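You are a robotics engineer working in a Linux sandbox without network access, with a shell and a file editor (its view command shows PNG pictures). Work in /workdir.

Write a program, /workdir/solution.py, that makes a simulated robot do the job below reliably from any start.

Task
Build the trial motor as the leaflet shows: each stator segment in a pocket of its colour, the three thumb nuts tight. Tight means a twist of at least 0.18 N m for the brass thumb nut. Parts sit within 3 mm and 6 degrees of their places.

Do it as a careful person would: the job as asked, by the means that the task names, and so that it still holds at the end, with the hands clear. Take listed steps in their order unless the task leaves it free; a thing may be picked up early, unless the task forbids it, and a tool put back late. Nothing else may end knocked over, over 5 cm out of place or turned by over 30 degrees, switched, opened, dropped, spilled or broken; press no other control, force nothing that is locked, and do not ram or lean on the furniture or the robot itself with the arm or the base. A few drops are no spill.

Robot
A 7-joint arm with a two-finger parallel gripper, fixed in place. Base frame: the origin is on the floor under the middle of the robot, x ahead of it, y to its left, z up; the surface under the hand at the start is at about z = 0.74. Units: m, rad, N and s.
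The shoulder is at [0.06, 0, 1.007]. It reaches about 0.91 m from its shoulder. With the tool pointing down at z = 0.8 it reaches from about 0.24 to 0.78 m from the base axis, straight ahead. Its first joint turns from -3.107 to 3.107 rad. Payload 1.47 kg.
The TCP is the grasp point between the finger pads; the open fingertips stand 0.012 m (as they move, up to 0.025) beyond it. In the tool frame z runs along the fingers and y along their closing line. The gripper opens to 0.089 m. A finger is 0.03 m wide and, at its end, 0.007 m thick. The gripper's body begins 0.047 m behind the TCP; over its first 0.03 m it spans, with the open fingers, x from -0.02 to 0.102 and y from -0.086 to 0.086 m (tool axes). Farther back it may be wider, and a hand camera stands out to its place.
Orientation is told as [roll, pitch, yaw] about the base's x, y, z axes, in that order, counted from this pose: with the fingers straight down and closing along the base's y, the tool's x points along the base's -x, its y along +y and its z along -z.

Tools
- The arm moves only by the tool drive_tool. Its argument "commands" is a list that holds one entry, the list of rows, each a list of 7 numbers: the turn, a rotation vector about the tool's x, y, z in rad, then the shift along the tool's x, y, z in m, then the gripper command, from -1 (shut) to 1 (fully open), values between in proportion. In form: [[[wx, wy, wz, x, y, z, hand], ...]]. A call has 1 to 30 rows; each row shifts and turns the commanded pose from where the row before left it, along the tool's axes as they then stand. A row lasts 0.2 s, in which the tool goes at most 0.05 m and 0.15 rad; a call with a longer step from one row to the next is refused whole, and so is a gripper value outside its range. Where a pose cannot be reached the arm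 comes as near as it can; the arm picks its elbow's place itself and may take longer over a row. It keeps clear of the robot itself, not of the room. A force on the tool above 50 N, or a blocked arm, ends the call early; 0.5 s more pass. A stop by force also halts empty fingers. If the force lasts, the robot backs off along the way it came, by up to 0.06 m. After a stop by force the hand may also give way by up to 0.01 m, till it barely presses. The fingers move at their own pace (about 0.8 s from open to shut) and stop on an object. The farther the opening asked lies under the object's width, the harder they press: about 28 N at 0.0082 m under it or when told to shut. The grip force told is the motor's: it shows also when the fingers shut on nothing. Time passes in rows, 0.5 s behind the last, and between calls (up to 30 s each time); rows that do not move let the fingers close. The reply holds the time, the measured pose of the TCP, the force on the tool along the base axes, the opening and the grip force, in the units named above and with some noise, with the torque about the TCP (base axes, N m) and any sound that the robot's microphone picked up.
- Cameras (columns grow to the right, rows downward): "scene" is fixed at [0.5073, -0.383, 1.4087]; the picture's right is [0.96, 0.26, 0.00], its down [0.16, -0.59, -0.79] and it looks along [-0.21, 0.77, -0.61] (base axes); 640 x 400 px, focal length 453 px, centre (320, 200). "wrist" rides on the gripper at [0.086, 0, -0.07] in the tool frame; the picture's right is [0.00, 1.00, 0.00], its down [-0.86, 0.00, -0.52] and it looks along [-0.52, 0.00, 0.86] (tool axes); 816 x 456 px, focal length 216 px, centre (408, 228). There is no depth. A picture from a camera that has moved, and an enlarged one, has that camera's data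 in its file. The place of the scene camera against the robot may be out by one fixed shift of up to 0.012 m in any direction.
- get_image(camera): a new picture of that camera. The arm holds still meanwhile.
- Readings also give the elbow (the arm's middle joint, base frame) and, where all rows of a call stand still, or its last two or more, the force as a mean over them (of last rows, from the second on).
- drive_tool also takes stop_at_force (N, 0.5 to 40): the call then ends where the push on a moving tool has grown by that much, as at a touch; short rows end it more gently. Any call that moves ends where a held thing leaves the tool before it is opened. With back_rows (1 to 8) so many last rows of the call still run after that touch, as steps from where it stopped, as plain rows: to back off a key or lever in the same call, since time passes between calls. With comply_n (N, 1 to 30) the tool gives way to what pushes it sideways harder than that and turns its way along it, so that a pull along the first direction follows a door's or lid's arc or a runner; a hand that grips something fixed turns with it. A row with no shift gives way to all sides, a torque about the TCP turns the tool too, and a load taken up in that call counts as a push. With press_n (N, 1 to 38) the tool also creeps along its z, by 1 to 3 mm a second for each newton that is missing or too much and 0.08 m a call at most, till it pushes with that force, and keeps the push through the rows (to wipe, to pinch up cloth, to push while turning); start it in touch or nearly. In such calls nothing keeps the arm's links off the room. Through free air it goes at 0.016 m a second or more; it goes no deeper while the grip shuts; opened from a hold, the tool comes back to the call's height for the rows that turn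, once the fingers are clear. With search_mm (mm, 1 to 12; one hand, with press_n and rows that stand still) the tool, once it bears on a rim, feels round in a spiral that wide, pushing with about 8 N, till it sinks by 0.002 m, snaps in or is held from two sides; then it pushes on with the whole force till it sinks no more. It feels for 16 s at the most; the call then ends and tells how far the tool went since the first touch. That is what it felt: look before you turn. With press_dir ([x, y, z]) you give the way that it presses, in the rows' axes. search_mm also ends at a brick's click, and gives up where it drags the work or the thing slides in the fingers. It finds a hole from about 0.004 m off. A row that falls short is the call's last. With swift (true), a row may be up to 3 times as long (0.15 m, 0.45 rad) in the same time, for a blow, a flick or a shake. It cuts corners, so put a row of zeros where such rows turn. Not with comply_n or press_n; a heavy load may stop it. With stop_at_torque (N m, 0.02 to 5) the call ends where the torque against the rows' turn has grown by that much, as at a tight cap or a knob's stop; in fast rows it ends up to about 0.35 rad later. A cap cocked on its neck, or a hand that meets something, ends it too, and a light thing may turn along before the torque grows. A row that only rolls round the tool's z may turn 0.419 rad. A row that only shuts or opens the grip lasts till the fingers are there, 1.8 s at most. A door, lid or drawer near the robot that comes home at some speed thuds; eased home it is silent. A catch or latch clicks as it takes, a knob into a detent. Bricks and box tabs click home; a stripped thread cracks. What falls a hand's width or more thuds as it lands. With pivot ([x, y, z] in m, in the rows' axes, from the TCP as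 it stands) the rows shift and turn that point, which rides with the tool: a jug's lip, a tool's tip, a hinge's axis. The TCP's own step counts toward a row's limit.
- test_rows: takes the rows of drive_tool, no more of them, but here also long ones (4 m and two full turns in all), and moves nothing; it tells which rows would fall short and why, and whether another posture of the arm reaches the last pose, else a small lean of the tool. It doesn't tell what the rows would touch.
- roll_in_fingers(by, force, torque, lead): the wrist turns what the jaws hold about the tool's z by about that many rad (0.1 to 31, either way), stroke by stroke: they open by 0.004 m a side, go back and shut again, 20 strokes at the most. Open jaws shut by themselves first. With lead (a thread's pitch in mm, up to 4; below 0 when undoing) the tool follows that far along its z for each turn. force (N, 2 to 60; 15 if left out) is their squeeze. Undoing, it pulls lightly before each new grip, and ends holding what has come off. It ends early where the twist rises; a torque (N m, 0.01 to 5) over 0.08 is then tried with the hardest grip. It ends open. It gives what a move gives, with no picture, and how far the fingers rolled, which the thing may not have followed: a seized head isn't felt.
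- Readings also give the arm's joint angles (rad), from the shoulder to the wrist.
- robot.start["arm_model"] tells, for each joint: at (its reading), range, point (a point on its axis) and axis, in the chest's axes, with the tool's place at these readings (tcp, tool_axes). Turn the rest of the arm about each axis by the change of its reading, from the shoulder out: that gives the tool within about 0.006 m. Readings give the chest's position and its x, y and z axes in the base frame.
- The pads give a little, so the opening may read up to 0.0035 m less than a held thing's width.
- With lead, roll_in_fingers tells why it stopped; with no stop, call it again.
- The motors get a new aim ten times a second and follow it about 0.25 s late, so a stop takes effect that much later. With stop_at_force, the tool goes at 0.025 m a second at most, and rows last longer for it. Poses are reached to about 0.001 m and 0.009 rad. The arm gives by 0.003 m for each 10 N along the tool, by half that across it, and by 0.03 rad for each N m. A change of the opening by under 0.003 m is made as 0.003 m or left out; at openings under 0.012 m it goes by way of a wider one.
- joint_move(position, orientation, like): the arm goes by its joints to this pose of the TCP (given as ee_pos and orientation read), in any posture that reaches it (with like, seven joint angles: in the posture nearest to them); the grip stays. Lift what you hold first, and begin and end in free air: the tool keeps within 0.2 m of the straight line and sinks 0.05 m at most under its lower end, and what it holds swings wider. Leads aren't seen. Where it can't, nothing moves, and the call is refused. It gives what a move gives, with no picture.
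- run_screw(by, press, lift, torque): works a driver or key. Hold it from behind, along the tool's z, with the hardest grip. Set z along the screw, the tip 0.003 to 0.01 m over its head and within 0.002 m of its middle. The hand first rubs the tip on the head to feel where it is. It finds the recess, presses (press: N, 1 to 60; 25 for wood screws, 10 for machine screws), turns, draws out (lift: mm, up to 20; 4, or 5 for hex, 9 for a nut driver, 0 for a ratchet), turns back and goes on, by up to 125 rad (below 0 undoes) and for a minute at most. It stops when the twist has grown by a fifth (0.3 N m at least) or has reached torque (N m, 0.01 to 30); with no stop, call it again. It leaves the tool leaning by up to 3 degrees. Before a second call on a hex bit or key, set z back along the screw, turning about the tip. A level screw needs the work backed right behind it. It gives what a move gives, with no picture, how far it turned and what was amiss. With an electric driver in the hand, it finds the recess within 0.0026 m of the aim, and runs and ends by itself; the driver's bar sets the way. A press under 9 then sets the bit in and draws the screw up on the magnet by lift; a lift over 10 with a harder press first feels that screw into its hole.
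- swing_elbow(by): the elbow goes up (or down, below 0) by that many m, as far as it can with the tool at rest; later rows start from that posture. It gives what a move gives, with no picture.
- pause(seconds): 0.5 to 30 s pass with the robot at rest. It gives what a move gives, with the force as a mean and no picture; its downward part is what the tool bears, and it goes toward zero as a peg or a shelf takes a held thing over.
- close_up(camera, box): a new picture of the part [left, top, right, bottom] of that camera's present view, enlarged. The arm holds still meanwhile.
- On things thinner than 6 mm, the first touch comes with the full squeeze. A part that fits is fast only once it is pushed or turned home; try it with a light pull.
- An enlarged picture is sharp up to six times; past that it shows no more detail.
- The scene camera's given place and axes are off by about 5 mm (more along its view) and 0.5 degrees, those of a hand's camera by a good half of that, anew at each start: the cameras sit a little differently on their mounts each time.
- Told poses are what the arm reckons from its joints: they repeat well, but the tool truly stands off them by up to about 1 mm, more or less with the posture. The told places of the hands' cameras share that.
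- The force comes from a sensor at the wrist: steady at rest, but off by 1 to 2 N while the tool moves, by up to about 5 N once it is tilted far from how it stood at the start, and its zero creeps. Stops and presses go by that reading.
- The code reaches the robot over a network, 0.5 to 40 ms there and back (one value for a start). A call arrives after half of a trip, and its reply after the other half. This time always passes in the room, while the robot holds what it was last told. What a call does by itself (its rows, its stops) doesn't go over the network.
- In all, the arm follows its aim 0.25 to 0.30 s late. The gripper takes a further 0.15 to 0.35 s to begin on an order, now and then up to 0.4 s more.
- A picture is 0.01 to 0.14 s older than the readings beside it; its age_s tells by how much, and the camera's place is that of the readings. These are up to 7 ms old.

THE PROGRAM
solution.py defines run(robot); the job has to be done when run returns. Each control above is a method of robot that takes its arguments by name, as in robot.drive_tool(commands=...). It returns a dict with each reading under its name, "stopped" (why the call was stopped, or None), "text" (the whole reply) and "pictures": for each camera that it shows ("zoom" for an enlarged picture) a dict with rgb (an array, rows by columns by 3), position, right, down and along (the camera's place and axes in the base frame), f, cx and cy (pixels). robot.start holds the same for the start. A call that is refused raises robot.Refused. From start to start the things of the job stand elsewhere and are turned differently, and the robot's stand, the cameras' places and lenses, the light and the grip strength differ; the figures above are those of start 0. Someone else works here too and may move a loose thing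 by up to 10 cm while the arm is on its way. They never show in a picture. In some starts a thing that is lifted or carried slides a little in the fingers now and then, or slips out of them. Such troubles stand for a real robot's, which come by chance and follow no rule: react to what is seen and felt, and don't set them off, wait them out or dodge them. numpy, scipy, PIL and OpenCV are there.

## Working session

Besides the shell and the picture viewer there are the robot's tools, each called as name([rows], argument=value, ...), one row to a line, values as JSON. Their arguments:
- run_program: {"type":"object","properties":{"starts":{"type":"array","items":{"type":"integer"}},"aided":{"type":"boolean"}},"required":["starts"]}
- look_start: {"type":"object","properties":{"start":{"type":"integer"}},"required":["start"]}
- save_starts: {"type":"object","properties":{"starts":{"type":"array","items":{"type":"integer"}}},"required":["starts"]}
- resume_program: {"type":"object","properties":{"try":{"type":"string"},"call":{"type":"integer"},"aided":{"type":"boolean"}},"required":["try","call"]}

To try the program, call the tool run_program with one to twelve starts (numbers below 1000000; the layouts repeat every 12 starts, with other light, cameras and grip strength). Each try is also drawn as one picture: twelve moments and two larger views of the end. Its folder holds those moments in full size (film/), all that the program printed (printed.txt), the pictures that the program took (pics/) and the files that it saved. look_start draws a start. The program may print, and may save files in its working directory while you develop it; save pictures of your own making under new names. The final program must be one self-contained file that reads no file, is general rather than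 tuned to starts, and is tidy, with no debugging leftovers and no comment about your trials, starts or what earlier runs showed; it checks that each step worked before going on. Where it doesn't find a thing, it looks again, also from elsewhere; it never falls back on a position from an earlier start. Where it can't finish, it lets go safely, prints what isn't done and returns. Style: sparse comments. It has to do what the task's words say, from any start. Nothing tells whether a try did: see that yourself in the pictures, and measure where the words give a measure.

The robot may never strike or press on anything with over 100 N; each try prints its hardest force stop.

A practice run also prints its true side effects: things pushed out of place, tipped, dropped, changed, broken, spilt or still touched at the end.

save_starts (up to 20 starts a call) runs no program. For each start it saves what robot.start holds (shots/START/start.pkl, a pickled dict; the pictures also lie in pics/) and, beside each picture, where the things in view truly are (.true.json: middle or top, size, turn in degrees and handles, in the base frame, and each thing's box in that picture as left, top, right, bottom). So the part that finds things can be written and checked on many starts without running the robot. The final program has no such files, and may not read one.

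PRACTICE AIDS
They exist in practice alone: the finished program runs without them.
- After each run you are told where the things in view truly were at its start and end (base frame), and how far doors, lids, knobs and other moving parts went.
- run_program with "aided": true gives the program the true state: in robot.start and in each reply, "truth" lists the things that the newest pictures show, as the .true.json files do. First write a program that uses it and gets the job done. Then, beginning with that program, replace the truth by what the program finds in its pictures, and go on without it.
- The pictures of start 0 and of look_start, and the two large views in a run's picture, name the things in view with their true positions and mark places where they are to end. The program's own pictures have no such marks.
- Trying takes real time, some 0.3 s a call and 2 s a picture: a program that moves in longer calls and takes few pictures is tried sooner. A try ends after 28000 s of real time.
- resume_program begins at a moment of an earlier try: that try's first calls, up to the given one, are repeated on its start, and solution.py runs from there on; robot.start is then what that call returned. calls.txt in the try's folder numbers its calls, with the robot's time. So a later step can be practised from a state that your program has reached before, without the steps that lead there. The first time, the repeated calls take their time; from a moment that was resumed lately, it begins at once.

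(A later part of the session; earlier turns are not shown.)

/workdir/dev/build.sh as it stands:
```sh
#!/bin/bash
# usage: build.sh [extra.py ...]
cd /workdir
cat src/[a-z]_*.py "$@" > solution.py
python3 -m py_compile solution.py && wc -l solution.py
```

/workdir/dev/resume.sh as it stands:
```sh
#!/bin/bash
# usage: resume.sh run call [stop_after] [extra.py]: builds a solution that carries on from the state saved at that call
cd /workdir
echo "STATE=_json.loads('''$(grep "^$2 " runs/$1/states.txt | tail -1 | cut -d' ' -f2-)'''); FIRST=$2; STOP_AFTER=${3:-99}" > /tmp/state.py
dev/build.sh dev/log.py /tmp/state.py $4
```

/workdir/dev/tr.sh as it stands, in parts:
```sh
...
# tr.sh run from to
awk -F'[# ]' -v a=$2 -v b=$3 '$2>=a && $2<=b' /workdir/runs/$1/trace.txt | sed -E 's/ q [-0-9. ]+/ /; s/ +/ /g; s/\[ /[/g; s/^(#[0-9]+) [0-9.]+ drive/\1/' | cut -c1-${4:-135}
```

resume_program(try="076_start1102", call=42)

```text
start 1102: the program ran to its end; ended at 168 s after 54 calls; force stops 0; side effects: none; picture: runs/077_start1102/film.png
truly, at the start (base frame, m): trial motor housing middle [0.449, 0.449, 0.794], turned -45.0 degrees; red stator segment middle [0.232, 0.708, 0.762], turned 140.0 degrees; yellow stator segment middle [0.178, 0.624, 0.762], turned -15.0 degrees; blue stator segment middle [0.306, 0.516, 0.762], turned -53.0 degrees; red stator segment middle [0.374, 0.553, 0.762], turned 150.0 degrees; yellow stator segment middle [0.158, 0.792, 0.762], turned -141.0 degrees; blue stator segment middle [0.564, 0.513, 0.762], turned -120.0 degrees; red stator segment middle [0.067, 0.689, 0.762], turned -83.0 degrees; yellow stator segment middle [0.438, 0.611, 0.762], turned -70.0 degrees; blue stator segment middle [0.262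, 0.598, 0.762], turned -66.0 degrees; motor bearing middle [0.14, 0.501, 0.748], turned 81.0 degrees; motor bearing middle [0.263, 0.381, 0.748], turned -53.0 degrees; magnet rotor middle [0.83, 0.162, 0.799], turned -123.0 degrees; terminal ring middle [0.531, 0.247, 0.749], turned -137.0 degrees; three-armed end shield middle [0.644, 0.393, 0.749], turned -42.0 degrees; white spacer middle [0.735, -0.012, 0.748], turned 59.0 degrees
truly, at the end (base frame, m): trial motor housing middle [0.449, 0.449, 0.794], turned -45.0 degrees; red stator segment middle [0.232, 0.708, 0.762], turned 140.0 degrees; yellow stator segment middle [0.178, 0.624, 0.762], turned -15.0 degrees; blue stator segment middle [0.306, 0.516, 0.762], turned -53.0 degrees; red stator segment middle [0.374, 0.633, 0.762], turned 151.0 degrees; yellow stator segment middle [0.158, 0.792, 0.762], turned -141.0 degrees; blue stator segment middle [0.564, 0.513, 0.762], turned -120.0 degrees; red stator segment middle [0.067, 0.689, 0.762], turned -83.0 degrees; yellow stator segment middle [0.438, 0.611, 0.762], turned -70.0 degrees; blue stator segment middle [0.262, 0.598, 0.762], turned -66.0 degrees; motor bearing middle [0.14, 0.501, 0.748], turned 81.0 degrees; motor bearing middle [0.449, 0.449, 0.77], turned -29.0 degrees; magnet rotor middle [0.83, 0.162, 0.799], turned -123.0 degrees; terminal ring middle [0.531, 0.247, 0.749], turned -137.0 degrees; three-armed end shield middle [0.644, 0.393, 0.749], turned -42.0 degrees; white spacer middle [0.359, 0.288, 0.748], turned 90.0 degrees
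```

```bash
cd /workdir; d=$(ls -d runs/* | tail -1); echo $d; cut -c1-110 $d/log.txt; cut -c1-400 $d/trace.txt | sed -n '8,34p' | sed -E 's/ q [-0-9. ]+/ /; s/ +/ /g; s/T \[[^]]*\]//' | cut -c1-110; dev/resume.sh 076_start1110 41 1
```

```text
runs/077_start1102
#46 ---- bearing
#48 t108 notice bea93(261,381) | 20
#48 t108 approach bea93(261,381) lean 0.00 tw 1.3 cost 0.0 open 48 suits 1 rights () 
#53 t115 take w31.2 F[ 0.3 -0.1 -0.8] q[-0.4  0.1  1.2]
#55 t119 measure_load  0.95>0.96 d[-0.2 -0.4  0.1] r[-0.  0.  0.] w31.2 
#57 t123 foot 25.9 F[-0.7 -1.1  5.3]
#60 t125 push left -1.4 w30.7
#60 t125 foot 20.6 F[0.6 0.3 0.5]
#64 t131 measure_load  0.99>0.99 d[-0.9 -0.  -0.2] r[-0.  -0.1  0. ] w30.7 
#66 t135 foot 26.9 F[-1.  -0.7 -0.4]
#70 t138 push left 3.4 w30.7
#70 t138 foot 25.4 F[-1.5  0.2 -1.3]
#87 t156 push left 5.2 w0.0
#90 t160 press proud 0.2 bearing 44N
#96 ---- red
cpu 1
#53 114.6 drive 3 [261.4 382.3 788.5] [ -0.1 0. 167.7] F [ 0.3 -0.1 -0.8]  w31.2 g28 
#54 119.0 drive 19 [447.3 450.8 834.5] [ -0.2 0.1 -179.8] F [ 0.1 0.2 -0.3]  w31.2 g27 
#56 120.0 drive 2 [448.4 449.6 826.1] [ 0. 0. -179.8] F [ 0.2 0. -0.9]  w31.2 g28 
#57 123.1 drive 13 [448.3 449.7 800.2] [ -0.1 0.1 -179.9] F [-0.7 -1.1 5.3]  w31.2 g28 
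#58 123.8 drive 1 [448.2 449.6 799.7] [ -0.3 0.2 -179.8] F [-1.3 -0.9 9.8]  w31.2 g28 
#59 124.6 drive 1 [447.4 448.8 794.9] [ -0.1 0.1 -179.9] F [-0.1 -0.8 7. ]  w30.7 g28 
#60 125.3 drive 1 [447.4 448.8 794.9] [ 0. 0. -179.9] F [0.6 0.3 0.5]  w30.7 g28 
#61 127.4 drive 8 [447.7 448.7 802.1] [ 0. 0. -179.8] F [ 0.1 0. -0.4]  w30.7 g28 
#62 128.7 drive 4 [447.8 449.1 816.7] [ 0. 0. -179.8] F [ 0.2 0.3 -0.9]  w30.7 g28 
#63 131.0 drive 9 [448.2 449. 834. ] [ 0.1 -0.1 -165.2] F [ 0.4 0.1 -0.6]  w30.7 g28 
#65 132.0 drive 2 [448.7 449.6 826. ] [ 0.1 -0.2 -164.8] F [ 0.1 0.1 -0.7]  w30.7 g28 
#66 135.3 drive 13 [448.8 449.5 801. ] [ 0.2 -0.2 -164.8] F [-1. -0.7 -0.4]  w30.7 g28 stopped in row 13: the 
#67 136.1 drive 1 [448.8 449.6 800.9] [ 0.1 -0.1 -164.7] F [-2.1 -2.1 4.6]  w30.7 g28 
#68 136.8 drive 1 [448.5 449.3 800.7] [ -0.2 0.5 -164.8] F [-2.3 -1.4 9.2]  w30.7 g28 
#69 137.5 drive 1 [448. 449.2 799.6] [ -0.3 0.4 -164.7] F [-4.8 -4.1 13.9]  w30.7 g28 
#70 138.4 drive 2 [448.1 449.3 799.5] [ -0.1 0. -164.7] F [-1.5 0.2 -1.3]  w30.7 g28 
#71 139.5 drive 1 [449. 449.4 800.1] [ -0.1 0. -164.7] F [0.4 0.1 0. ]  w40.3 g0 
#72 141.0 drive 5 [448.7 449.4 870.4] [ -0.1 0. -164.7] F [0.1 0.2 0. ]  w40.3 g0 
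#73 142.4 drive 1 [448.8 449.4 870.4] [ -0.1 0. -164.7] F [0.1 0.2 0. ]  w0.0 g20 
#74 144.3 drive 7 [448.3 449.4 829.4] [ -0.2 0.2 -165.2] F [0.4 0.1 0.2]  w0.0 g21 
#75 147.0 drive 13 [448. 449.5 808.4] [ -0.2 0.2 -165.2] F [-0.2 0. 0.5]  w0.0 g21 stopped in row 11: the forc
#76 147.7 drive 1 [448.3 449.6 808.1] [ -0.3 0.4 -165.2] F [-1.8 -0.8 5.8]  w0.0 g22 
#77 148.5 drive 1 [448.7 449.9 805.8] [ -0.4 0.6 -165.2] F [0.4 0.4 7.1]  w0.0 g22 
#78 149.2 drive 1 [448.6 449.9 805.4] [ -0.4 0.6 -165.2] F [-1.5 -1.7 12. ]  w0.0 g22 
#79 149.9 drive 1 [448.5 449.6 804.1] [ -0.6 0.8 -165.2] F [-1.6 -1.7 16.1]  w0.0 g22 
#80 150.6 drive 1 [448.2 449.5 802.6] [ -0.7 1. -165.2] F [-0.5 -0.9 18.9]  w0.0 g22 
#81 151.3 drive 1 [448.2 449.5 802.6] [ -0.8 1.1 -165.2] F [-0.2 -1. 23.5]  w0.0 g22 
2125 solution.py
```

```bash
cd /workdir; mkdir -p dev/old/src19 && cp src/*.py dev/old/src19/; wc -l src/*.py; cat dev/build.sh; cat dev/sum.sh; cat dev/resume.sh
```

```text
   91 src/a_head.py
  303 src/b_shapes.py
  215 src/c_view.py
  283 src/d_kinds.py
   53 src/e_calib.py
  190 src/f_arm.py
  318 src/g_bench.py
  256 src/h_handling.py
  312 src/z_job.py
 2021 total
#!/bin/bash
# usage: build.sh [extra.py ...]
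cd /workdir
cat src/[a-z]_*.py "$@" > solution.py
python3 -m py_compile solution.py && wc -l solution.py
#!/bin/bash
# usage: sum.sh NNN : notable lines of each log of a run
for d in /workdir/runs/$1_*; do echo "== $(basename $d) $(grep -o 'H \[[^]]*\]' $d/log.txt) $(tail -1 $d/log.txt)"; grep -E "RAISES|!!|~~|UNSEEN|find_stray|press proud|high None" $d/log.txt | grep -v "twist at the wrist rose\|held thing left\|find_stray none\|has left the fingers\|proud -\?0\.[0-9]\|~~.*click" | cut -c1-${2:-140} | head -${3:-8}; done
#!/bin/bash
# usage: resume.sh run call [stop_after] [extra.py]: builds a solution that carries on from the state saved at that call
cd /workdir
echo "STATE=_json.loads('''$(grep "^$2 " runs/$1/states.txt | tail -1 | cut -d' ' -f2-)'''); FIRST=$2; STOP_AFTER=${3:-99}" > /tmp/state.py
dev/build.sh dev/log.py /tmp/state.py $4
```

```bash
cd /workdir; cat src/z_job.py
```

```text
# ---------------------------------------------------------------- the job

NUT_TORQUE, SNUG = .28, .04
RUN_DOWN = [(13., NUT_TORQUE), (13., NUT_TORQUE), (5., NUT_TORQUE), (8., SNUG)]
TIGHTEN = [(13., NUT_TORQUE)] * 6
NUDGES = np.vstack([np.zeros((2, 3)), 1.2 * MM * heading(np.r_[THIRDS + np.pi, THIRDS])])


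@dataclass
class Fit:
    """How a part goes in. The heights are those of its foot over the table."""
    kind: str
    home: float         # where it rests
    entry: float        # where it may first touch
    caught: float       # below this it has found its seat
    release: float      # the opening that lets it go
    pusher: float       # the opening for pressing on it
    top: float          # the face that is pressed on, over its foot
    drop: float = 0.    # how far it slides home by itself
    force: float = 8.   # the push that sets it in
    firm: float = 14.   # the push that brings it home

    @property
    def press_fit(self):
        return self.firm > 20


ROTOR = Fit('rotor', .02, .074, .03, .034, 0., .118, drop=.0005)
UPPER_BEARING = Fit('bearing', .104, .138, .135, .042, .015, .016, firm=35.)
LEAFLET_STEPS = [
    Fit('bearing', .022, .044, .0292, .04, 0., .016, firm=44.),
    *[Fit(colour, .03, .074, .046, .038, 0., .044, drop=.009) for colour in ('red', 'yellow', 'blue') for _ in range(3)],
    ROTOR,
    Fit('ring', .074, .1085, .09, .028, .07, .011, force=10.),
    *[Fit('spacer', .078, .1085, .097, .025, .01, .016, force=6.)] * 3,
    Fit('shield', .094, .138, .101, .056, .033, .018),
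    UPPER_BEARING,
    *[Fit('nut', .1, .1085, .1072, .04, .04, .016, force=4.)] * 3]


class Job(Handling):
    """Goes through the leaflet's steps."""

    def __init__(self, robot):
        super().__init__(robot)
        self.seat, self.regrasps = None, 0
        self.setbacks = (Trouble, ValueError, robot.Refused)

    def seats(self, fit):
        """The poses that the part may end in."""
        if fit.kind in PAINT:
            poses = [p for p, c in zip(self.pockets, self.colours) if c == fit.kind]
        elif fit.kind in ('ring', 'shield'):
            poses = [self.studs @ upright([0, 0, 0], a) for a in THIRDS]
        else:
            places = self.studs(STUD_RADIUS * heading(THIRDS)) if fit.kind in ('spacer', 'nut') else [self.housing.p]
            poses = [upright(p, a) for p in places for a in ALL_ROUND]
        poses = [pose + fit.home * UP for pose in poses]
        return [pose for pose in poses if all(p.kind.name != fit.kind or norm(pose.p - p.pose.p) > .01 for p in self.built)]

    def choose_seat(self, fit):
        on_part, points = self.load.held.inv(), self.obstacles()
        options = [(self.strain(s @ on_part) + cramped(self.gap(s @ on_part + fit.drop * UP, fit.release, points)), s)
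                   for s in self.seats(fit) if self.arm.reaches(s @ on_part)]
        if not options:
            raise Trouble(f'the {fit.kind} is held the wrong way for its seat')
        return min(options, key=lambda o: o[0])[1]

    def foot(self):
        return (self.arm.pose @ self.load.held).p[2] - self.table

    def line_up(self, fit, seat):
        """Sees how the part lies in the fingers, and gives the hand's pose that puts it on its seat."""
        doubtful = not self.measure_load(.13 if self.regrasps < 2 else .25)
        held = self.load.held
        doubtful |= fit.kind == 'nut' and (held.tilt > .05 or norm(held.p[:2]) > .002)
        goal = seat @ held.inv()
        if doubtful and self.regrasps < 4 or not self.arm.reaches(goal):
            self.regrasps += 1
            raise Trouble(f'the {fit.kind} has slid in the fingers')
        return goal

    def insert(self, fit, seat):
        """Lowers the held part into its seat till it is caught there."""
        arm = self.arm
        near, clear = ((fit.entry - fit.home + h) * UP for h in (.008, .016))
        self.travel(seat @ self.load.held.inv() + clear)
        for nudge in NUDGES:
            goal = self.line_up(fit, seat) + nudge
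            if apart(arm.pose, goal)[1] < .06:
                self.settle(goal + near)
                free = arm.force[2]
                self.check_hold(arm.feel(goal + fit.drop * UP, fit.force))
                wedged = fit.kind == 'nut' and arm.force[2] < free - 1.5
                if self.foot() < fit.caught and not wedged:
                    return
            self.drive(straight(arm.aim, goal + clear, .015, .06) + [goal + clear])
        raise Trouble(f'the {fit.kind} does not go into its seat')

    def start_bearing(self, fit):
        """Pushes a caught bearing in as far as the hold allows; one that gives to a light pull is turned and set anew."""
        arm = self.arm
        for tries_left in (2, 1, 0):
            goal = (self.seat @ self.load.held.inv()).p
            self.push(goal + max(0., arm.pose.p[2] - .005 - goal[2]) * UP, 15)
            if not tries_left or self.foot() > fit.home + .0025 or arm.move(arm.aim + .007 * UP, .001, stop_at_force=3):
                return
            self.drive(straight(arm.aim, arm.aim + .015 * UP, .004))
            self.seat = self.seat @ upright([0, 0, 0], TAU / 24)
            self.insert(fit, self.seat)

    def push(self, goal, limit):
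        """Pushes straight down till the TCP is at the goal or the force at its limit, and eases off."""
        arm = self.arm
        R, out = arm.pose.R, heading(arm.azimuth(goal))
        for _ in range(30):
            step = min(.004, (limit - arm.force[2]) / 1700, arm.pose.p[2] - goal[2] + .001)
            if arm.pose.p[2] < goal[2] or arm.force[2] > limit - 1.2:
                break
            side = (.5 * (goal - arm.pose.p) + arm.force / 4000) * FLAT - .15 * step * out
            if arm.move(arm.aim + (side - step * UP)):
                break
        arm.follow(straight(arm.aim, Pose(goal * FLAT + arm.pose.p[2] * UP, R), .01))

    def come_over(self, fit, seat, tips, anew=False):
        """Goes over a seated part, and gives the pose in which the fingertips are that high over its foot."""
        arm, points = self.arm, np.vstack([self.obstacles(), seat(KINDS[fit.kind].body)])
        poses = [Pose(seat.p + (tips + tip(fit.pusher)) * UP, hand(a)) for a in seat.yaw + ALL_ROUND]
        goal = min(filter(arm.reaches, poses), key=lambda p: self.strain(p) + 2 * anew * abs(np.cos(p.yaw - arm.pose.yaw))
                   + cramped(self.gap(p + .003 * UP, fit.pusher, points)))
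        over = goal + (fit.entry - fit.home + fit.top - tips + .005) * UP
        arm.grip(fit.pusher)
        self.travel(over)
        self.settle(over)
        return goal

    def press(self, fit, seat, force, anew=False):
        """Presses on the part, if a force is given, and feels how high it then stands."""
        arm = self.arm
        level = self.come_over(fit, seat, fit.top, anew)
        down = level + -.005 * UP
        if arm.feel(down, 4) and force:
            self.push(down.p, min(44, force))
            self.rise(.005)
            arm.feel(down, 3)
        proud = arm.pose.p[2] - level.p[2]
        self.rise(.06)
        return proud

    def turn(self, seat, stages):
        """Rolls the nut by stages of angle and torque; tells after what angle it resisted, if it did."""
        arm, rolled, stalls = self.arm, 0., 0
        for angle, torque in stages:
            if rolled:
                self.settle(Pose(seat.p + (.0075 + tip(.026)) * UP, hand(arm.pose.yaw)))
            reply = self.robot.roll_in_fingers(by=angle, force=15., torque=torque, lead=1.)
            stopped = arm.read(reply) or ''
            arm.aim, arm.asked = arm.pose, arm.width
            rolled += reply['fingers rolled']
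            if arm.width < .02:
                self.lost = seat.p
                raise Trouble('the nut is not between the fingers')
            stalls += any(float(twist) > .21 for twist in re.findall(r'slip, at about ([\d.]+) N m', stopped))
            if 'twist at the wrist rose' in stopped or stalls > 1:
                return rolled

    def tighten(self, fit, seat):
        """Takes a nut that is on its stud, turns it tight and tells by what angle."""
        goal = self.come_over(fit, seat, .006)
        if self.arm.feel(goal, 5):
            raise Trouble('the fingers do not get round the nut')
        rolled = self.turn(seat, TIGHTEN)
        if rolled is None:
            raise Trouble('the nut does not get tight')
        self.let_go(fit.release, .07)
        return rolled

    def inspect(self, fit, seat):
        """How high the picture shows the part over its seat; None if it does not show it there."""
        kind, arm = KINDS[fit.kind], self.arm
        if norm((arm.pose.p - seat.p)[:2]) > .02 or arm.pose.tilt > .2:
            self.travel(Pose(seat.p + (kind.height + .09) * UP, hand(arm.azimuth(seat.p))))
        view = self.view(seat([0, 0, kind.looks.face]), 1.7 if kind.radius > .05 else 2.5)
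        score, pose = max((refine([view], kind.outline, seat + h * UP, (.0004, .0004, .003, .004, .004, .02))
                           for h in np.arange(0, fit.entry - fit.home + .004, .004)), key=lambda f: f[0])
        return pose.p[2] - seat.p[2] if score > .5 else None

    def secure(self, fit, seat):
        """Brings the part right down in its seat, and tells whether it is."""
        for attempt in range(8 if fit.press_fit else 4):
            proud = None if fit.press_fit else self.inspect(fit, seat)
            if proud is not None and -.0035 < proud < .002:
                return True
            if fit.kind == 'nut':
                if self.tighten(fit, seat) < 2 and proud is None:
                    return True
                continue
            proud = self.press(fit, seat, fit.firm + 4 * attempt, attempt > 0)
            if proud < -.0035 or proud > .005 and (attempt > 2 or not fit.press_fit):
                return False
            if proud < .0015 + .0002 * attempt:
                return True
        return False

    def lower_rotor(self, seat, proud, anew):
        """Takes a raised rotor by its shaft, which sets it upright, and brings it down."""
        arm, fit = self.arm, replace(ROTOR, pusher=.03)
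        goal = self.come_over(fit, seat, fit.top + proud - .015, anew) + (tip(.012) - tip(fit.pusher)) * UP
        arm.feel(goal, 4)
        arm.grip(0.)
        arm.feel(goal + .002 * UP, 15)
        arm.feel(goal + -proud * UP, 15)
        self.let_go(fit.pusher, .06)
        self.press(ROTOR, seat, UPPER_BEARING.firm)

    def check_shaft(self):
        """Feels whether the rotor and, once it is in, the upper bearing are right down, and brings them back if not."""
        rotor, *bearing = (part.pose for fit, part in zip(LEAFLET_STEPS, self.built) if fit in (ROTOR, UPPER_BEARING))
        for attempt in range(6):
            proud, limit = self.press(ROTOR, rotor, 0), .0015 + .0002 * attempt
            if proud > limit:
                self.lower_rotor(rotor, proud, attempt > 0)
            elif bearing and abs(self.press(UPPER_BEARING, *bearing, 0)) > limit:
                self.secure(UPPER_BEARING, *bearing)
            elif proud > -.0035:
                return
        raise Hopeless('the parts on the shaft do not sit right')

    def recover(self):
        """Puts down what the hand holds after a step has gone wrong, or finds out where the part is."""
        if self.load:
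            self.put_down()
            self.seat = None
        self.unwind()
        self.rise_to(.19)
        if self.lost is not None and self.left:
            fit = self.left[0]
            if not self.seat or norm((self.lost - self.seat.p)[:2]) > .05 or self.inspect(fit, self.seat) is None:
                self.seat = None
                self.look_round(fit.kind, self.lost)
                self.clear_fixture(fit.kind, self.seats(fit))
        self.lost = None
        if self.left[:1] == [UPPER_BEARING] and not self.seat and not self.load:
            self.check_shaft()

    @property
    def left(self):
        return LEAFLET_STEPS[len(self.built):]

    def mount_part(self):
        fit = self.left[0]
        if not self.seat:
            if not self.load:
                self.fetch(fit.kind, self.seats(fit))
            self.seat = self.choose_seat(fit)
            self.insert(fit, self.seat)
            if fit.press_fit:
                self.start_bearing(fit)
            self.load = None
            if fit.kind == 'nut':
                self.turn(self.seat, RUN_DOWN)
            self.let_go(fit.release, .07)
        if not self.secure(fit, self.seat):
            self.seat, self.lost = None, self.seat.p
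            raise Trouble(f'the {fit.kind} does not sit right')
        self.built.append(Part(KINDS[fit.kind], self.seat))
        self.seat, self.regrasps, self.searches = None, 0, 0

    def tighten_nuts(self):
        """Goes round twice, with all three nuts down on the shield, so that it is clamped evenly."""
        for fit, part in 2 * list(zip(LEAFLET_STEPS, self.built)):
            if fit.kind == 'nut':
                self.tighten(fit, part.pose)

    def persist(self, step):
        for attempt in range(16):
            try:
                if attempt:
                    self.recover()
                return step()
            except self.setbacks as trouble:
                print(f'Trying again, as {trouble}.')
        raise Hopeless('a step keeps failing')

    def build(self):
        self.persist(self.explore)
        while self.left:
            self.persist(self.remember_fixture)
            self.persist(self.mount_part)
        self.persist(self.tighten_nuts)
        self.persist(self.check_shaft)

    def withdraw(self):
        """Leaves the hand empty and clear of everything."""
        for _ in range(4):
            try:
                if self.load:
                    self.put_down()
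                return self.rise_to(.25)
            except self.setbacks as trouble:
                print(f'The hand is not clear yet, as {trouble}.')


def run(robot):
    job = Job(robot)
    try:
        job.build()
        print('The motor is built, and its nuts are tight.')
    except Exception as trouble:
        left = [fit.kind for fit in job.left] + ['tightening the nuts and checking the shaft']
        print(f'Stopped, as {trouble}. Not done: {", ".join(left)}.')
    job.withdraw()
```

```bash
cd /workdir; cat src/a_head.py src/f_arm.py src/h_handling.py
```

```text
"""Builds the trial motor step by step as its leaflet shows, guided by the wrist camera and by touch."""
import re
from contextlib import suppress
from dataclasses import dataclass, replace

import cv2
import numpy as np
from scipy.ndimage import gaussian_filter1d, maximum_filter1d
from scipy.optimize import least_squares
from scipy.spatial import ConvexHull, cKDTree
from scipy.spatial.distance import cdist
from scipy.spatial.transform import Rotation

MM = 1e-3
TAU = 2 * np.pi
EX, EY, UP = np.eye(3)
FLAT = np.array([1., 1., 0.])
DOWN = np.diag([-1., 1., -1.])
TABLE_GUESS = .74
CAMERA_AT = np.array([.086, 0., -.07])


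class Trouble(Exception):
    """A step did not work out."""


class Hopeless(Exception):
    """Trying the step again would not help."""


def rot(v):
    return Rotation.from_rotvec(np.asarray(v, float)).as_matrix()


def rotvec(R):
    return Rotation.from_matrix(R).as_rotvec()


def norm(v):
    return np.linalg.norm(v, axis=-1)


def unit(v):
    return v / np.maximum(norm(v), 1e-12)[..., None]


def wrap(a, period=TAU):
    return (a + period / 2) % period - period / 2


def heading(a):
    return np.stack([np.cos(a), np.sin(a), np.zeros_like(a, float)], -1)


def bearing_of(v):
    return np.arctan2(v[1], v[0])


@dataclass
class Pose:
    p: np.ndarray
    R: np.ndarray

    def __matmul__(self, other):
        return Pose(self.p + self.R @ other.p, self.R @ other.R)

    def __call__(self, points):
        return np.asarray(points) @ self.R.T + self.p

    def __add__(self, shift):
        return Pose(self.p + shift, self.R)

    def inv(self):
        return Pose(-self.R.T @ self.p, self.R.T)

    @property
    def yaw(self):
        return bearing_of(self.R[:, 0])

    @property
    def tilt(self):
        return np.arccos(min(1., abs(self.R[2, 2])))


def upright(p, yaw=0.):
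    return Pose(np.array(p, float), rot(yaw * UP))


ORIGIN = upright([0, 0, 0])


# ---------------------------------------------------------------- the arm

CAMERA_AXES = np.array([[0, 1, 0], [-.856, 0, -.517], [-.517, 0, .856]]).T
TWIST_LIMIT = 2.8
LINK_RADIUS = .055
BODY_ROOM = .19


def box_gap(points, boxes):
    """The least distance from the points to the boxes, below zero inside one."""
    near = points[((points > boxes.min((0, 1)) - .03) & (points < boxes.max((0, 1)) + .03)).all(1)]
    d = np.maximum(boxes[:, :1] - near, near - boxes[:, 1:])
    return (norm(np.maximum(d, 0)) + np.minimum(d.max(-1), 0)).min(initial=.03)


def lowest(pose, boxes):
    return pose.p[2] + (boxes * pose.R[2]).min(1).sum(1).min()


def between(a, b, t):
    return Pose(a.p + t * (b.p - a.p), a.R @ rot(t * rotvec(a.R.T @ b.R)))


def apart(a, b):
    return norm(b.p - a.p), norm(rotvec(a.R.T @ b.R))


def straight(a, b, step=.03, turn=.12):
    distance, angle = apart(a, b)
    n = int(max(distance / step, angle / turn)) + 1
    return [between(a, b, (i + 1) / n) for i in range(n)]


class Arm:
    """Keeps track of the commanded pose and turns paths into rows."""

    def __init__(self, robot):
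        model = robot.start['arm_model']
        joints = np.array(model['point']) + robot.start['chest position']
        along = np.array(model['tool_axes'][2])
        to_tcp = np.array(model['tcp']) - model['point'][5]
        self.robot, self.shoulder = robot, joints[1]
        self.span = norm(joints[3] - joints[1]) + norm(joints[5] - joints[3])
        self.length, self.crank = to_tcp @ along, norm(np.cross(to_tcp, along))
        self.lens = robot.start['pictures']['wrist']
        self.asked = OPEN
        self.read(robot.start)
        self.aim = self.pose

    def read(self, reply):
        self.reply = reply
        self.pose = Pose(np.array(reply['ee_pos'], float),
                         Rotation.from_euler('xyz', reply['orientation']).as_matrix() @ DOWN)
        self.width, self.force = reply['gripper_width'], np.array(reply['wrist_force'], float)
        return reply.get('stopped')

    def azimuth(self, p):
        return bearing_of(p - self.shoulder)

    def around(self, azimuth, radius, height):
        return self.shoulder * FLAT + radius * heading(azimuth) + height * UP

    def polar(self, pose):
        """Azimuth, radius, height, lean (two) and the wrist's twist of a pose."""
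        az = self.azimuth(pose.p)
        R = rot(-az * UP) @ pose.R
        axis = np.cross(-UP, R[:, 2])
        lean = unit(axis) * np.arctan2(norm(axis), -R[2, 2])
        return np.array([az, norm((pose.p - self.shoulder)[:2]), pose.p[2], *lean[:2],
                         -bearing_of(rot(-lean) @ R[:, 0])])

    def unpolar(self, c):
        return Pose(self.around(*c[:3]), rot(c[0] * UP) @ rot([c[3], c[4], 0]) @ hand(-c[5]))

    def wrist(self, pose):
        z, out = pose.R[:, 2], heading(self.azimuth(pose.p))
        return pose.p - self.length * z - self.crank * unit(out - (out @ z) * z)

    def links(self, pose):
        """Middles of balls that hold the wrist and the forearm."""
        wrist = self.wrist(pose)
        side, back = heading(self.azimuth(wrist) + TAU / 4), unit(self.shoulder - wrist)
        return wrist + np.array([.03 * side, -.03 * side, .06 * back, .12 * back, .18 * back])

    def spare(self, pose):
        return self.span - norm(self.wrist(pose) - self.shoulder)

    def leeway(self, pose):
        """How much nearer to the robot's body the wrist may come."""
        return (self.wrist(pose) - self.shoulder) @ heading(self.azimuth(pose.p)) - BODY_ROOM

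    def reaches(self, pose):
        az, *_, twist = self.polar(pose)
        return self.spare(pose) > .006 and self.leeway(pose) > 0 and abs(twist) + pose.tilt < TWIST_LIMIT and abs(az) < 1.95

    def drawn_in(self, pose):
        """The pose, nearer to the base if it is out of reach."""
        while self.spare(pose) < .005 and norm((pose.p - self.shoulder)[:2]) > .3:
            pose = pose + -.003 * heading(self.azimuth(pose.p))
        return pose

    def swing(self, a, b, step, turn=.13):
        """A path round the base that starts and ends softly; the hand tips over only in the arm's plane."""
        a, b = self.polar(a), self.polar(b)
        knots = np.array([a, a, b, b])
        if abs(a[4] - b[4]) > .3:
            knots[1:3, 3] = 0.
        d = np.diff(knots, axis=0)
        marks = np.cumsum(np.r_[0, 1e-6 + np.maximum(np.hypot(d[:, 0] * max(a[1], b[1]), d[:, 1]) / step,
                                                     (abs(d[:, 0] - d[:, 5]) + norm(d[:, 3:5])) / turn)])
        n = int(marks[-1])
        steps = np.ones(n + 1) if n < 2 else np.r_[.5, np.ones(n), .5]
        at = np.cumsum(np.r_[0, steps]) / steps.sum() * marks[-1]
        return [self.unpolar(c) for c in np.array([np.interp(at, marks, column) for column in knots.T]).T]

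    def follow(self, path, **options):
        """Drives through the poses and tells why it stopped early, if it did."""
        grip = float(np.clip(2 * self.asked / OPEN - 1, -1, 1))
        for i in range(0, len(path), 30):
            piece = path[i:i + 30]
            steps = [a.inv() @ b for a, b in zip([self.aim] + piece, piece)]
            rows = [[*map(float, rotvec(s.R)), *map(float, s.p), grip] for s in steps]
            stopped = self.read(self.robot.drive_tool(commands=[rows], **options))
            distance, angle = apart(self.pose, piece[-1])
            if not stopped and norm(self.force) < 8 and (distance > .012 or angle > .08):
                stopped = 'the arm fell short'
            self.aim = self.pose if stopped else piece[-1]
            if stopped:
                return stopped

    def glide(self, path):
        """Follows a path through free air."""
        stopped = self.follow(path)
        if not stopped and norm(self.force) > 12:
            stopped, self.aim = 'something is in the way', self.pose
        return stopped

    def move(self, goal, step=.03, **options):
        return self.follow(straight(self.aim, goal, step), **options)

    def feel(self, goal, force):
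        """Goes slowly towards the goal till something is touched."""
        return self.move(goal, .0025, stop_at_force=force)

    def resync(self):
        """In free air the commanded pose is the measured one, up to rounding."""
        distance, angle = apart(self.aim, self.pose)
        if distance > .001 or angle > .007:
            self.aim = self.pose

    def settle(self, goal):
        for _ in range(4):
            if abs(goal.p - self.pose.p).max() < .00062 and abs(rotvec(goal.R @ self.pose.R.T)).max() < .007:
                break
            self.aim = self.pose
            stopped = self.glide(straight(self.aim, goal) + [goal])
            if stopped:
                return stopped
        self.aim = goal

    def awry(self):
        """Whether the elbow or the wrist has wandered out of the arm's plane, or the wrist is at its end."""
        q = np.abs(self.reply['joint angles'])
        return q[4] > 1.9 or q[6] > 3. or self.pose.tilt < .2 and max(q[2], q[4]) > .5

    def straighten(self):
        """Goes by the joints to a plain posture, with the fingers down at the present height."""
        az, radius, height, _, _, twist = self.polar(self.pose)
        twist = np.clip(twist, -2, 2)
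        for higher in (0, .08):
            goal = Pose(self.around(az, np.clip(radius, .4, .52), height + higher), hand(az - twist))
            orientation = Rotation.from_matrix(goal.R @ DOWN).as_euler('xyz').tolist()
            plain = [float(a) for a in (az, 0, 0, 1.4, 0, 1.4, twist)]
            with suppress(self.robot.Refused):
                self.read(self.robot.joint_move(position=goal.p.tolist(), orientation=orientation, like=plain))
                break
        self.aim = self.pose

    def grip(self, width):
        self.asked = min(max(width, 0.), OPEN)
        return self.follow([self.aim])

    def picture(self, point, zoom):
        x, y, z = (self.pose.inv()(point) - CAMERA_AT) @ CAMERA_AXES
        half = np.array([self.lens['cx'], self.lens['cy']])
        middle = np.clip(half + self.lens['f'] * np.array([x, y]) / max(z, .01), half / zoom, 2 * half - half / zoom)
        box = [int(round(v)) for v in (*(middle - half / zoom), *(middle + half / zoom))]
        return self.robot.close_up(camera='wrist', box=box)['pictures']['zoom']


# ---------------------------------------------------------------- taking and putting down

FIRM_HOLD = (.002, .0006, .0003, .003, .004, .02)
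LOOSE_HOLD = (.003, .002, .003, .02, .08, .04)


def cramped(gap):
    return 1500 * max(0., .006 - gap) + 30 * (gap < .0005)


class Handling(Bench):
    """Plans grasps, takes parts up and puts them down."""

    def __init__(self, robot):
        super().__init__(robot)
        self.tried, self.bad_spots, self.searches = [], [], 0

    def strain(self, pose):
        """The cost of turning the wrist to a pose and of holding it there."""
        twist = self.arm.polar(pose)[5]
        return (.2 * abs(twist - self.arm.polar(self.arm.pose)[5]) + 3 * max(0., abs(twist) + pose.tilt - 2.3)
                + 2 * pose.tilt * abs(twist) + 30 * max(0., .05 - self.arm.leeway(pose)))

    def plan_grasp(self, part, seats):
        """Gives the cheapest grasp on a part, with its cost."""
        arm, kind, options = self.arm, part.kind, []
        for grasp in kind.grasps:
            pose = part.pose @ grasp.pose
            if arm.reaches(pose) and arm.reaches(pose + .03 * UP):
                on_part = (kind.rest or ORIGIN).inv() @ grasp.pose
                suits = grasp.suits and any(arm.reaches(seat @ on_part) for seat in seats)
                detour = 0 if suits else 3 if grasp.rights or not kind.rest else 8
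                failures = sum(d < .01 and a < .2 for d, a in (apart(pose, t) for t in self.tried))
                options.append((grasp.cost + detour + 2 * failures + self.strain(pose), replace(grasp, suits=suits), pose))
        points, best = self.obstacles(part), (np.inf, None)
        for cost, grasp, pose in sorted(options, key=lambda o: o[0]):
            for extra, play in ((0, .016), (1, .008)):
                if cost + extra < best[0]:
                    opening = min(OPEN, grasp.width + grasp.doubt / 2 + (-.011 if grasp.inside else play))
                    total = cost + extra + cramped(min(self.gap(pose + h * UP, opening, points) for h in (0, .025)))
                    if total < best[0]:
                        best = (total, replace(grasp, opening=opening))
        return best

    def over(self, part, grasp, room):
        """The pose above a grasp at which the fingers are that far over the part's top."""
        goal = part.pose @ grasp.pose
        return goal + (part.points[:, 2].max() - lowest(goal, hand_boxes(grasp.width)[:1]) + room) * UP

    def station(self, part, grasp):
        """The pose from which the part is looked at before it is taken; its camera looks from above."""
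        pose = self.over(part, grasp, .045)
        if pose.R[2, 0] < -.1:
            pose = Pose(part.pose.p + (part.kind.height + .06) * UP - .03 * heading(pose.yaw), hand(pose.yaw))
        return self.arm.drawn_in(pose)

    def approach(self, name, seats):
        """Goes over a part of this name, and looks till it is seen where the hand is."""
        part, unclear = None, []
        for _ in range(8):
            choice = [part] if part else [p for p in self.loose if p.kind.name == name]
            if not choice:
                self.look_for(name)
                continue
            (_, grasp), chosen = min(((self.plan_grasp(p, seats), p) for p in choice), key=lambda o: o[0][0])
            if grasp is None:
                self.loose, part = [p for p in self.loose if p not in choice], None
                continue
            station, place = self.station(chosen, grasp), chosen.pose.p
            distance, angle = apart(self.arm.pose, station)
            if part and distance < .012 and angle < .4:
                return part, grasp
            self.arm.asked = grasp.opening
            self.travel(station)
            if self.arm.awry():
                self.unwind()
                self.travel(station)
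            seen = self.notice(self.view(place + chosen.kind.looks.face * UP, 1.8), place, .13)
            if chosen in self.loose and any(norm(place - p) < .008 for p in unclear):
                return chosen, grasp
            self.loose = [p for p in self.loose if p is not chosen]
            seen = [p for p in seen if p.kind.name == name]
            part = next((p for p in seen if norm(p.pose.p - place) < .012), None)
            if not seen:
                unclear.append(place)
                self.look_round(name, place)
        raise Trouble(f'the {name} is not found in reach')

    def look_round(self, name, place):
        """Looks for a part, standing or fallen, near a place."""
        self.may_lie.add(name)
        self.arm.asked = OPEN
        for side in (1, -1) if self.arm.polar(self.arm.pose)[5] > 0 else (-1, 1):
            self.notice(self.overlook(place, side), place, .3)
            if self.missing(name, self.loose) < 1:
                return

    def clear_fixture(self, name, seats=()):
        """Takes up a part that has fallen on the motor, and puts it on the table unless the hold suits a seat."""
        stray = self.find_stray(name)
        grasp = stray and self.plan_grasp(stray, seats)[1]
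        if grasp:
            self.lost, self.arm.asked = stray.pose.p, grasp.opening
            self.travel(self.over(stray, grasp, .03))
            self.take(stray, grasp)
            self.lost = None
            if not grasp.suits:
                self.put_down()

    def look_for(self, name):
        """Looks over the whole table, from another side each time."""
        self.searches += 1
        if self.searches > 8:
            raise Hopeless(f'no {name} part is found')
        self.may_lie.add(name)
        self.arm.asked = OPEN
        radius, height, side = ((.6, .27, -1), (.45, .27, 1), (.62, .31, 1), (.4, .31, -1))[self.searches % 4]
        self.take_stock(self.sweep(radius, height, side))
        if self.missing(name, self.loose):
            self.clear_fixture(name)

    def take(self, part, grasp):
        arm, kind = self.arm, part.kind
        goal, over = part.pose @ grasp.pose, self.over(part, grasp, .008)
        self.tried.append(goal)
        arm.asked = grasp.opening
        if apart(arm.aim, over)[1] > .15:
            self.drive(straight(arm.aim, arm.drawn_in(over + .03 * UP)))
        self.drive(straight(arm.aim, over) + [over])
        self.settle(over)
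        if arm.feel(goal + -grasp.doubt * UP, 5):
            if arm.pose.p[2] > goal.p[2] + .002 + grasp.doubt:
                raise Trouble(f'the fingers met something on the way to the {kind.name}')
            arm.move(arm.pose + (tip(grasp.width - 2 * grasp.doubt) - tip(arm.width) + .001) * UP)
        arm.grip(grasp.width + .016 if grasp.inside else 0.)
        least, most = max(.005, grasp.width - .006 - 2 * grasp.doubt), grasp.width + .004 + .001 * grasp.cost
        if not grasp.inside and not least < arm.width < most:
            arm.grip(grasp.opening)
            raise Trouble(f'the {kind.name} is not between the fingers')
        planned, actual = grasp.pose.inv(), arm.pose.inv() @ part.pose
        between_tips = grasp.pose([0, 0, tip(grasp.width)])
        R = rot(rotvec(actual.R @ planned.R.T) * EY) @ planned.R
        self.load = Load(kind, Pose(actual(between_tips) * (1 - EY) - R @ between_tips, R), grasp)
        if kind.rest and (grasp.suits or grasp.rights):
            self.load = Load(KINDS[kind.name], self.load.held @ kind.rest, grasp)
        self.loose = [p for p in self.loose if p is not part]
        self.tried.pop()
        stuck = arm.move(arm.drawn_in(over), .005, stop_at_force=5 if grasp.doubt and part.rank < .015 else 20)
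        self.check_hold(stuck)
        if stuck:
            self.let_go(grasp.opening, .05)
            raise Trouble(f'the {kind.name} does not come up')

    def fetch(self, name, seats):
        """Takes a part in a grasp that suits its seat, first putting it where that is possible."""
        for _ in range(6):
            part, grasp = self.approach(name, seats)
            self.take(part, grasp)
            if grasp.suits:
                return
            self.put_down()
        raise Trouble(f'no good hold on the {name} is found')

    def attitudes(self, azimuth):
        """The hand's orientations in which the held part can be put down, with their costs."""
        load = self.load
        if load.grasp.rights:
            return [(hand(azimuth + t, lean), 2 * (max(load.grasp.rights) - lean))
                    for lean in load.grasp.rights for t in (0, -.4, .4, -.8, .8)]
        if load.kind.rest:
            yaws = azimuth + ALL_ROUND[::2]
        else:
            twists = (0., -.4, .4) if load.held.tilt > .2 else (-TAU / 4, TAU / 4)
            yaws = azimuth - np.array(twists) - load.held.inv().yaw
        return [(rot(a * UP) @ load.held.R.T, 0.) for a in yaws]

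    def free_place(self):
        """A pose for the held part on a bare spot of the table, from where it is easy to take."""
        arm, load, points = self.arm, self.load, self.obstacles()
        hull = ConvexHull(np.array(self.known_top + list(self.plate(PLATE_BODY)))[:, :2]).equations
        spots = np.array([arm.around(az, r, self.table) for az in np.arange(-.6, 1.8, .05)
                          for r in np.arange(.36, .69, .025)])
        outside = (spots[:, :2] @ hull[:, :2].T + hull[:, 2]).max(1)
        room = cKDTree(points[:, :2]).query(spots[:, :2])[0] - min(load.kind.radius, .055)
        costs = 3 * norm(spots - arm.pose.p) + 60 * np.maximum(0, .045 - room) + 40 * np.maximum(0, outside + .03)
        costs += sum(10 * (norm(spots - spot) < .07) for spot in self.bad_spots)
        onward = [g for g in load.kind.grasps if load.kind.rest and (g.suits or g.rights)]
        best = (np.inf, None)
        for i in np.argsort(costs)[:80]:
            for R, cost in self.attitudes(arm.azimuth(spots[i])) if costs[i] < best[0] else ():
                body = load.kind.body @ (R @ load.held.R).T
                place = Pose(spots[i] - body.min(0) - np.ptp(body, axis=0) * FLAT / 2, R @ load.held.R)
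                pose = place @ load.held.inv()
                cost += costs[i] + self.strain(pose)
                if cost < best[0] and arm.reaches(pose):
                    cost += cramped(self.gap(pose, load.grasp.width + .02, points) - .004)
                    cost += cramped(cKDTree(place(load.kind.body)).query(points, distance_upper_bound=.03)[0].min() - .01)
                    if onward and cost < best[0]:
                        cost += min([8] + [self.strain(p) + cramped(self.gap(p, g.width + .016, points) - .004)
                                           for g in onward for p in [place @ g.pose]
                                           if arm.reaches(p) and arm.spare(p) > .025])
                    best = min(best, (cost, place), key=lambda o: o[0])
        if best[1] is None:
            raise Trouble('there is no room to put the part down')
        return best[1]

    def put_down(self):
        arm, load = self.arm, self.load
        place = self.free_place()
        goal, spot = place @ load.held.inv(), place.p * FLAT + self.table * UP
        self.bad_spots.append(spot)
        self.travel(goal + .05 * UP)
        self.settle(goal + .05 * UP)
        margin = load.slide + load.grasp.doubt
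        touched = arm.feel(goal + -margin * UP, 4)
        self.check_hold(touched)
        if not touched or arm.pose.p[2] > goal.p[2] + margin:
            load.slide = min(load.slide + .012, .05)
            raise Trouble('the table is not felt where it should be')
        if load.grasp.suits or load.grasp.rights:
            self.bad_spots.pop()
        self.loose.append(Part(load.kind, upright(spot, place.yaw)))
        self.let_go(load.grasp.width + (-.011 if load.grasp.inside else .02), load.kind.height + .01)

    def let_go(self, opening, height):
        self.load = None
        self.arm.grip(opening)
        self.rise(height)

    def measure_load(self, margin):
        """Sees how the part lies in the fingers now, if it can; a slide has to match the picture better by that margin."""
        arm, load = self.arm, self.load
        kind, top = load.kind, upright(load.kind.height * UP)

        def outline(eye):
            return moved((shaded_nut_outline if kind.name == 'nut' else kind.outline)(top(eye)), top.inv())
        view = self.view((arm.pose @ load.held)([0, 0, kind.looks.face]), 1.7 if kind.radius > .05 else 2.5)
        view.least_shown = .3
        slack = LOOSE_HOLD if load.grasp.inside else FIRM_HOLD
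        score, pose = refine([view], outline, arm.pose @ load.held @ top, slack, (2.5, 2, 1.2, .7, .7), arm.pose.R)
        pads = upright((tip(arm.width) - .004) * UP)
        to_beat, slides = max(score + margin, .55), np.arange(-.003, .019 if kind.name == 'rotor' else .01, .003)
        for pitch in sorted(np.linspace(-.48, .48, 37), key=abs) if kind.name == 'rotor' else [0.]:
            poses = [arm.pose @ pads @ Pose(z * UP, rot(pitch * EY)) @ pads.inv() @ load.held @ top for z in slides]
            rough = view.search(outline, poses, .009, .0015)[1]
            slid = refine([view], outline, rough, LOOSE_HOLD, (2, 1.2, .7, .7), arm.pose.R)
            if slid[0] > to_beat:
                score, pose = slid
                to_beat = score + .02
            if score > .8:
                break
        if score > .45:
            load.held = arm.pose.inv() @ pose @ top.inv()
        return score > .45
```

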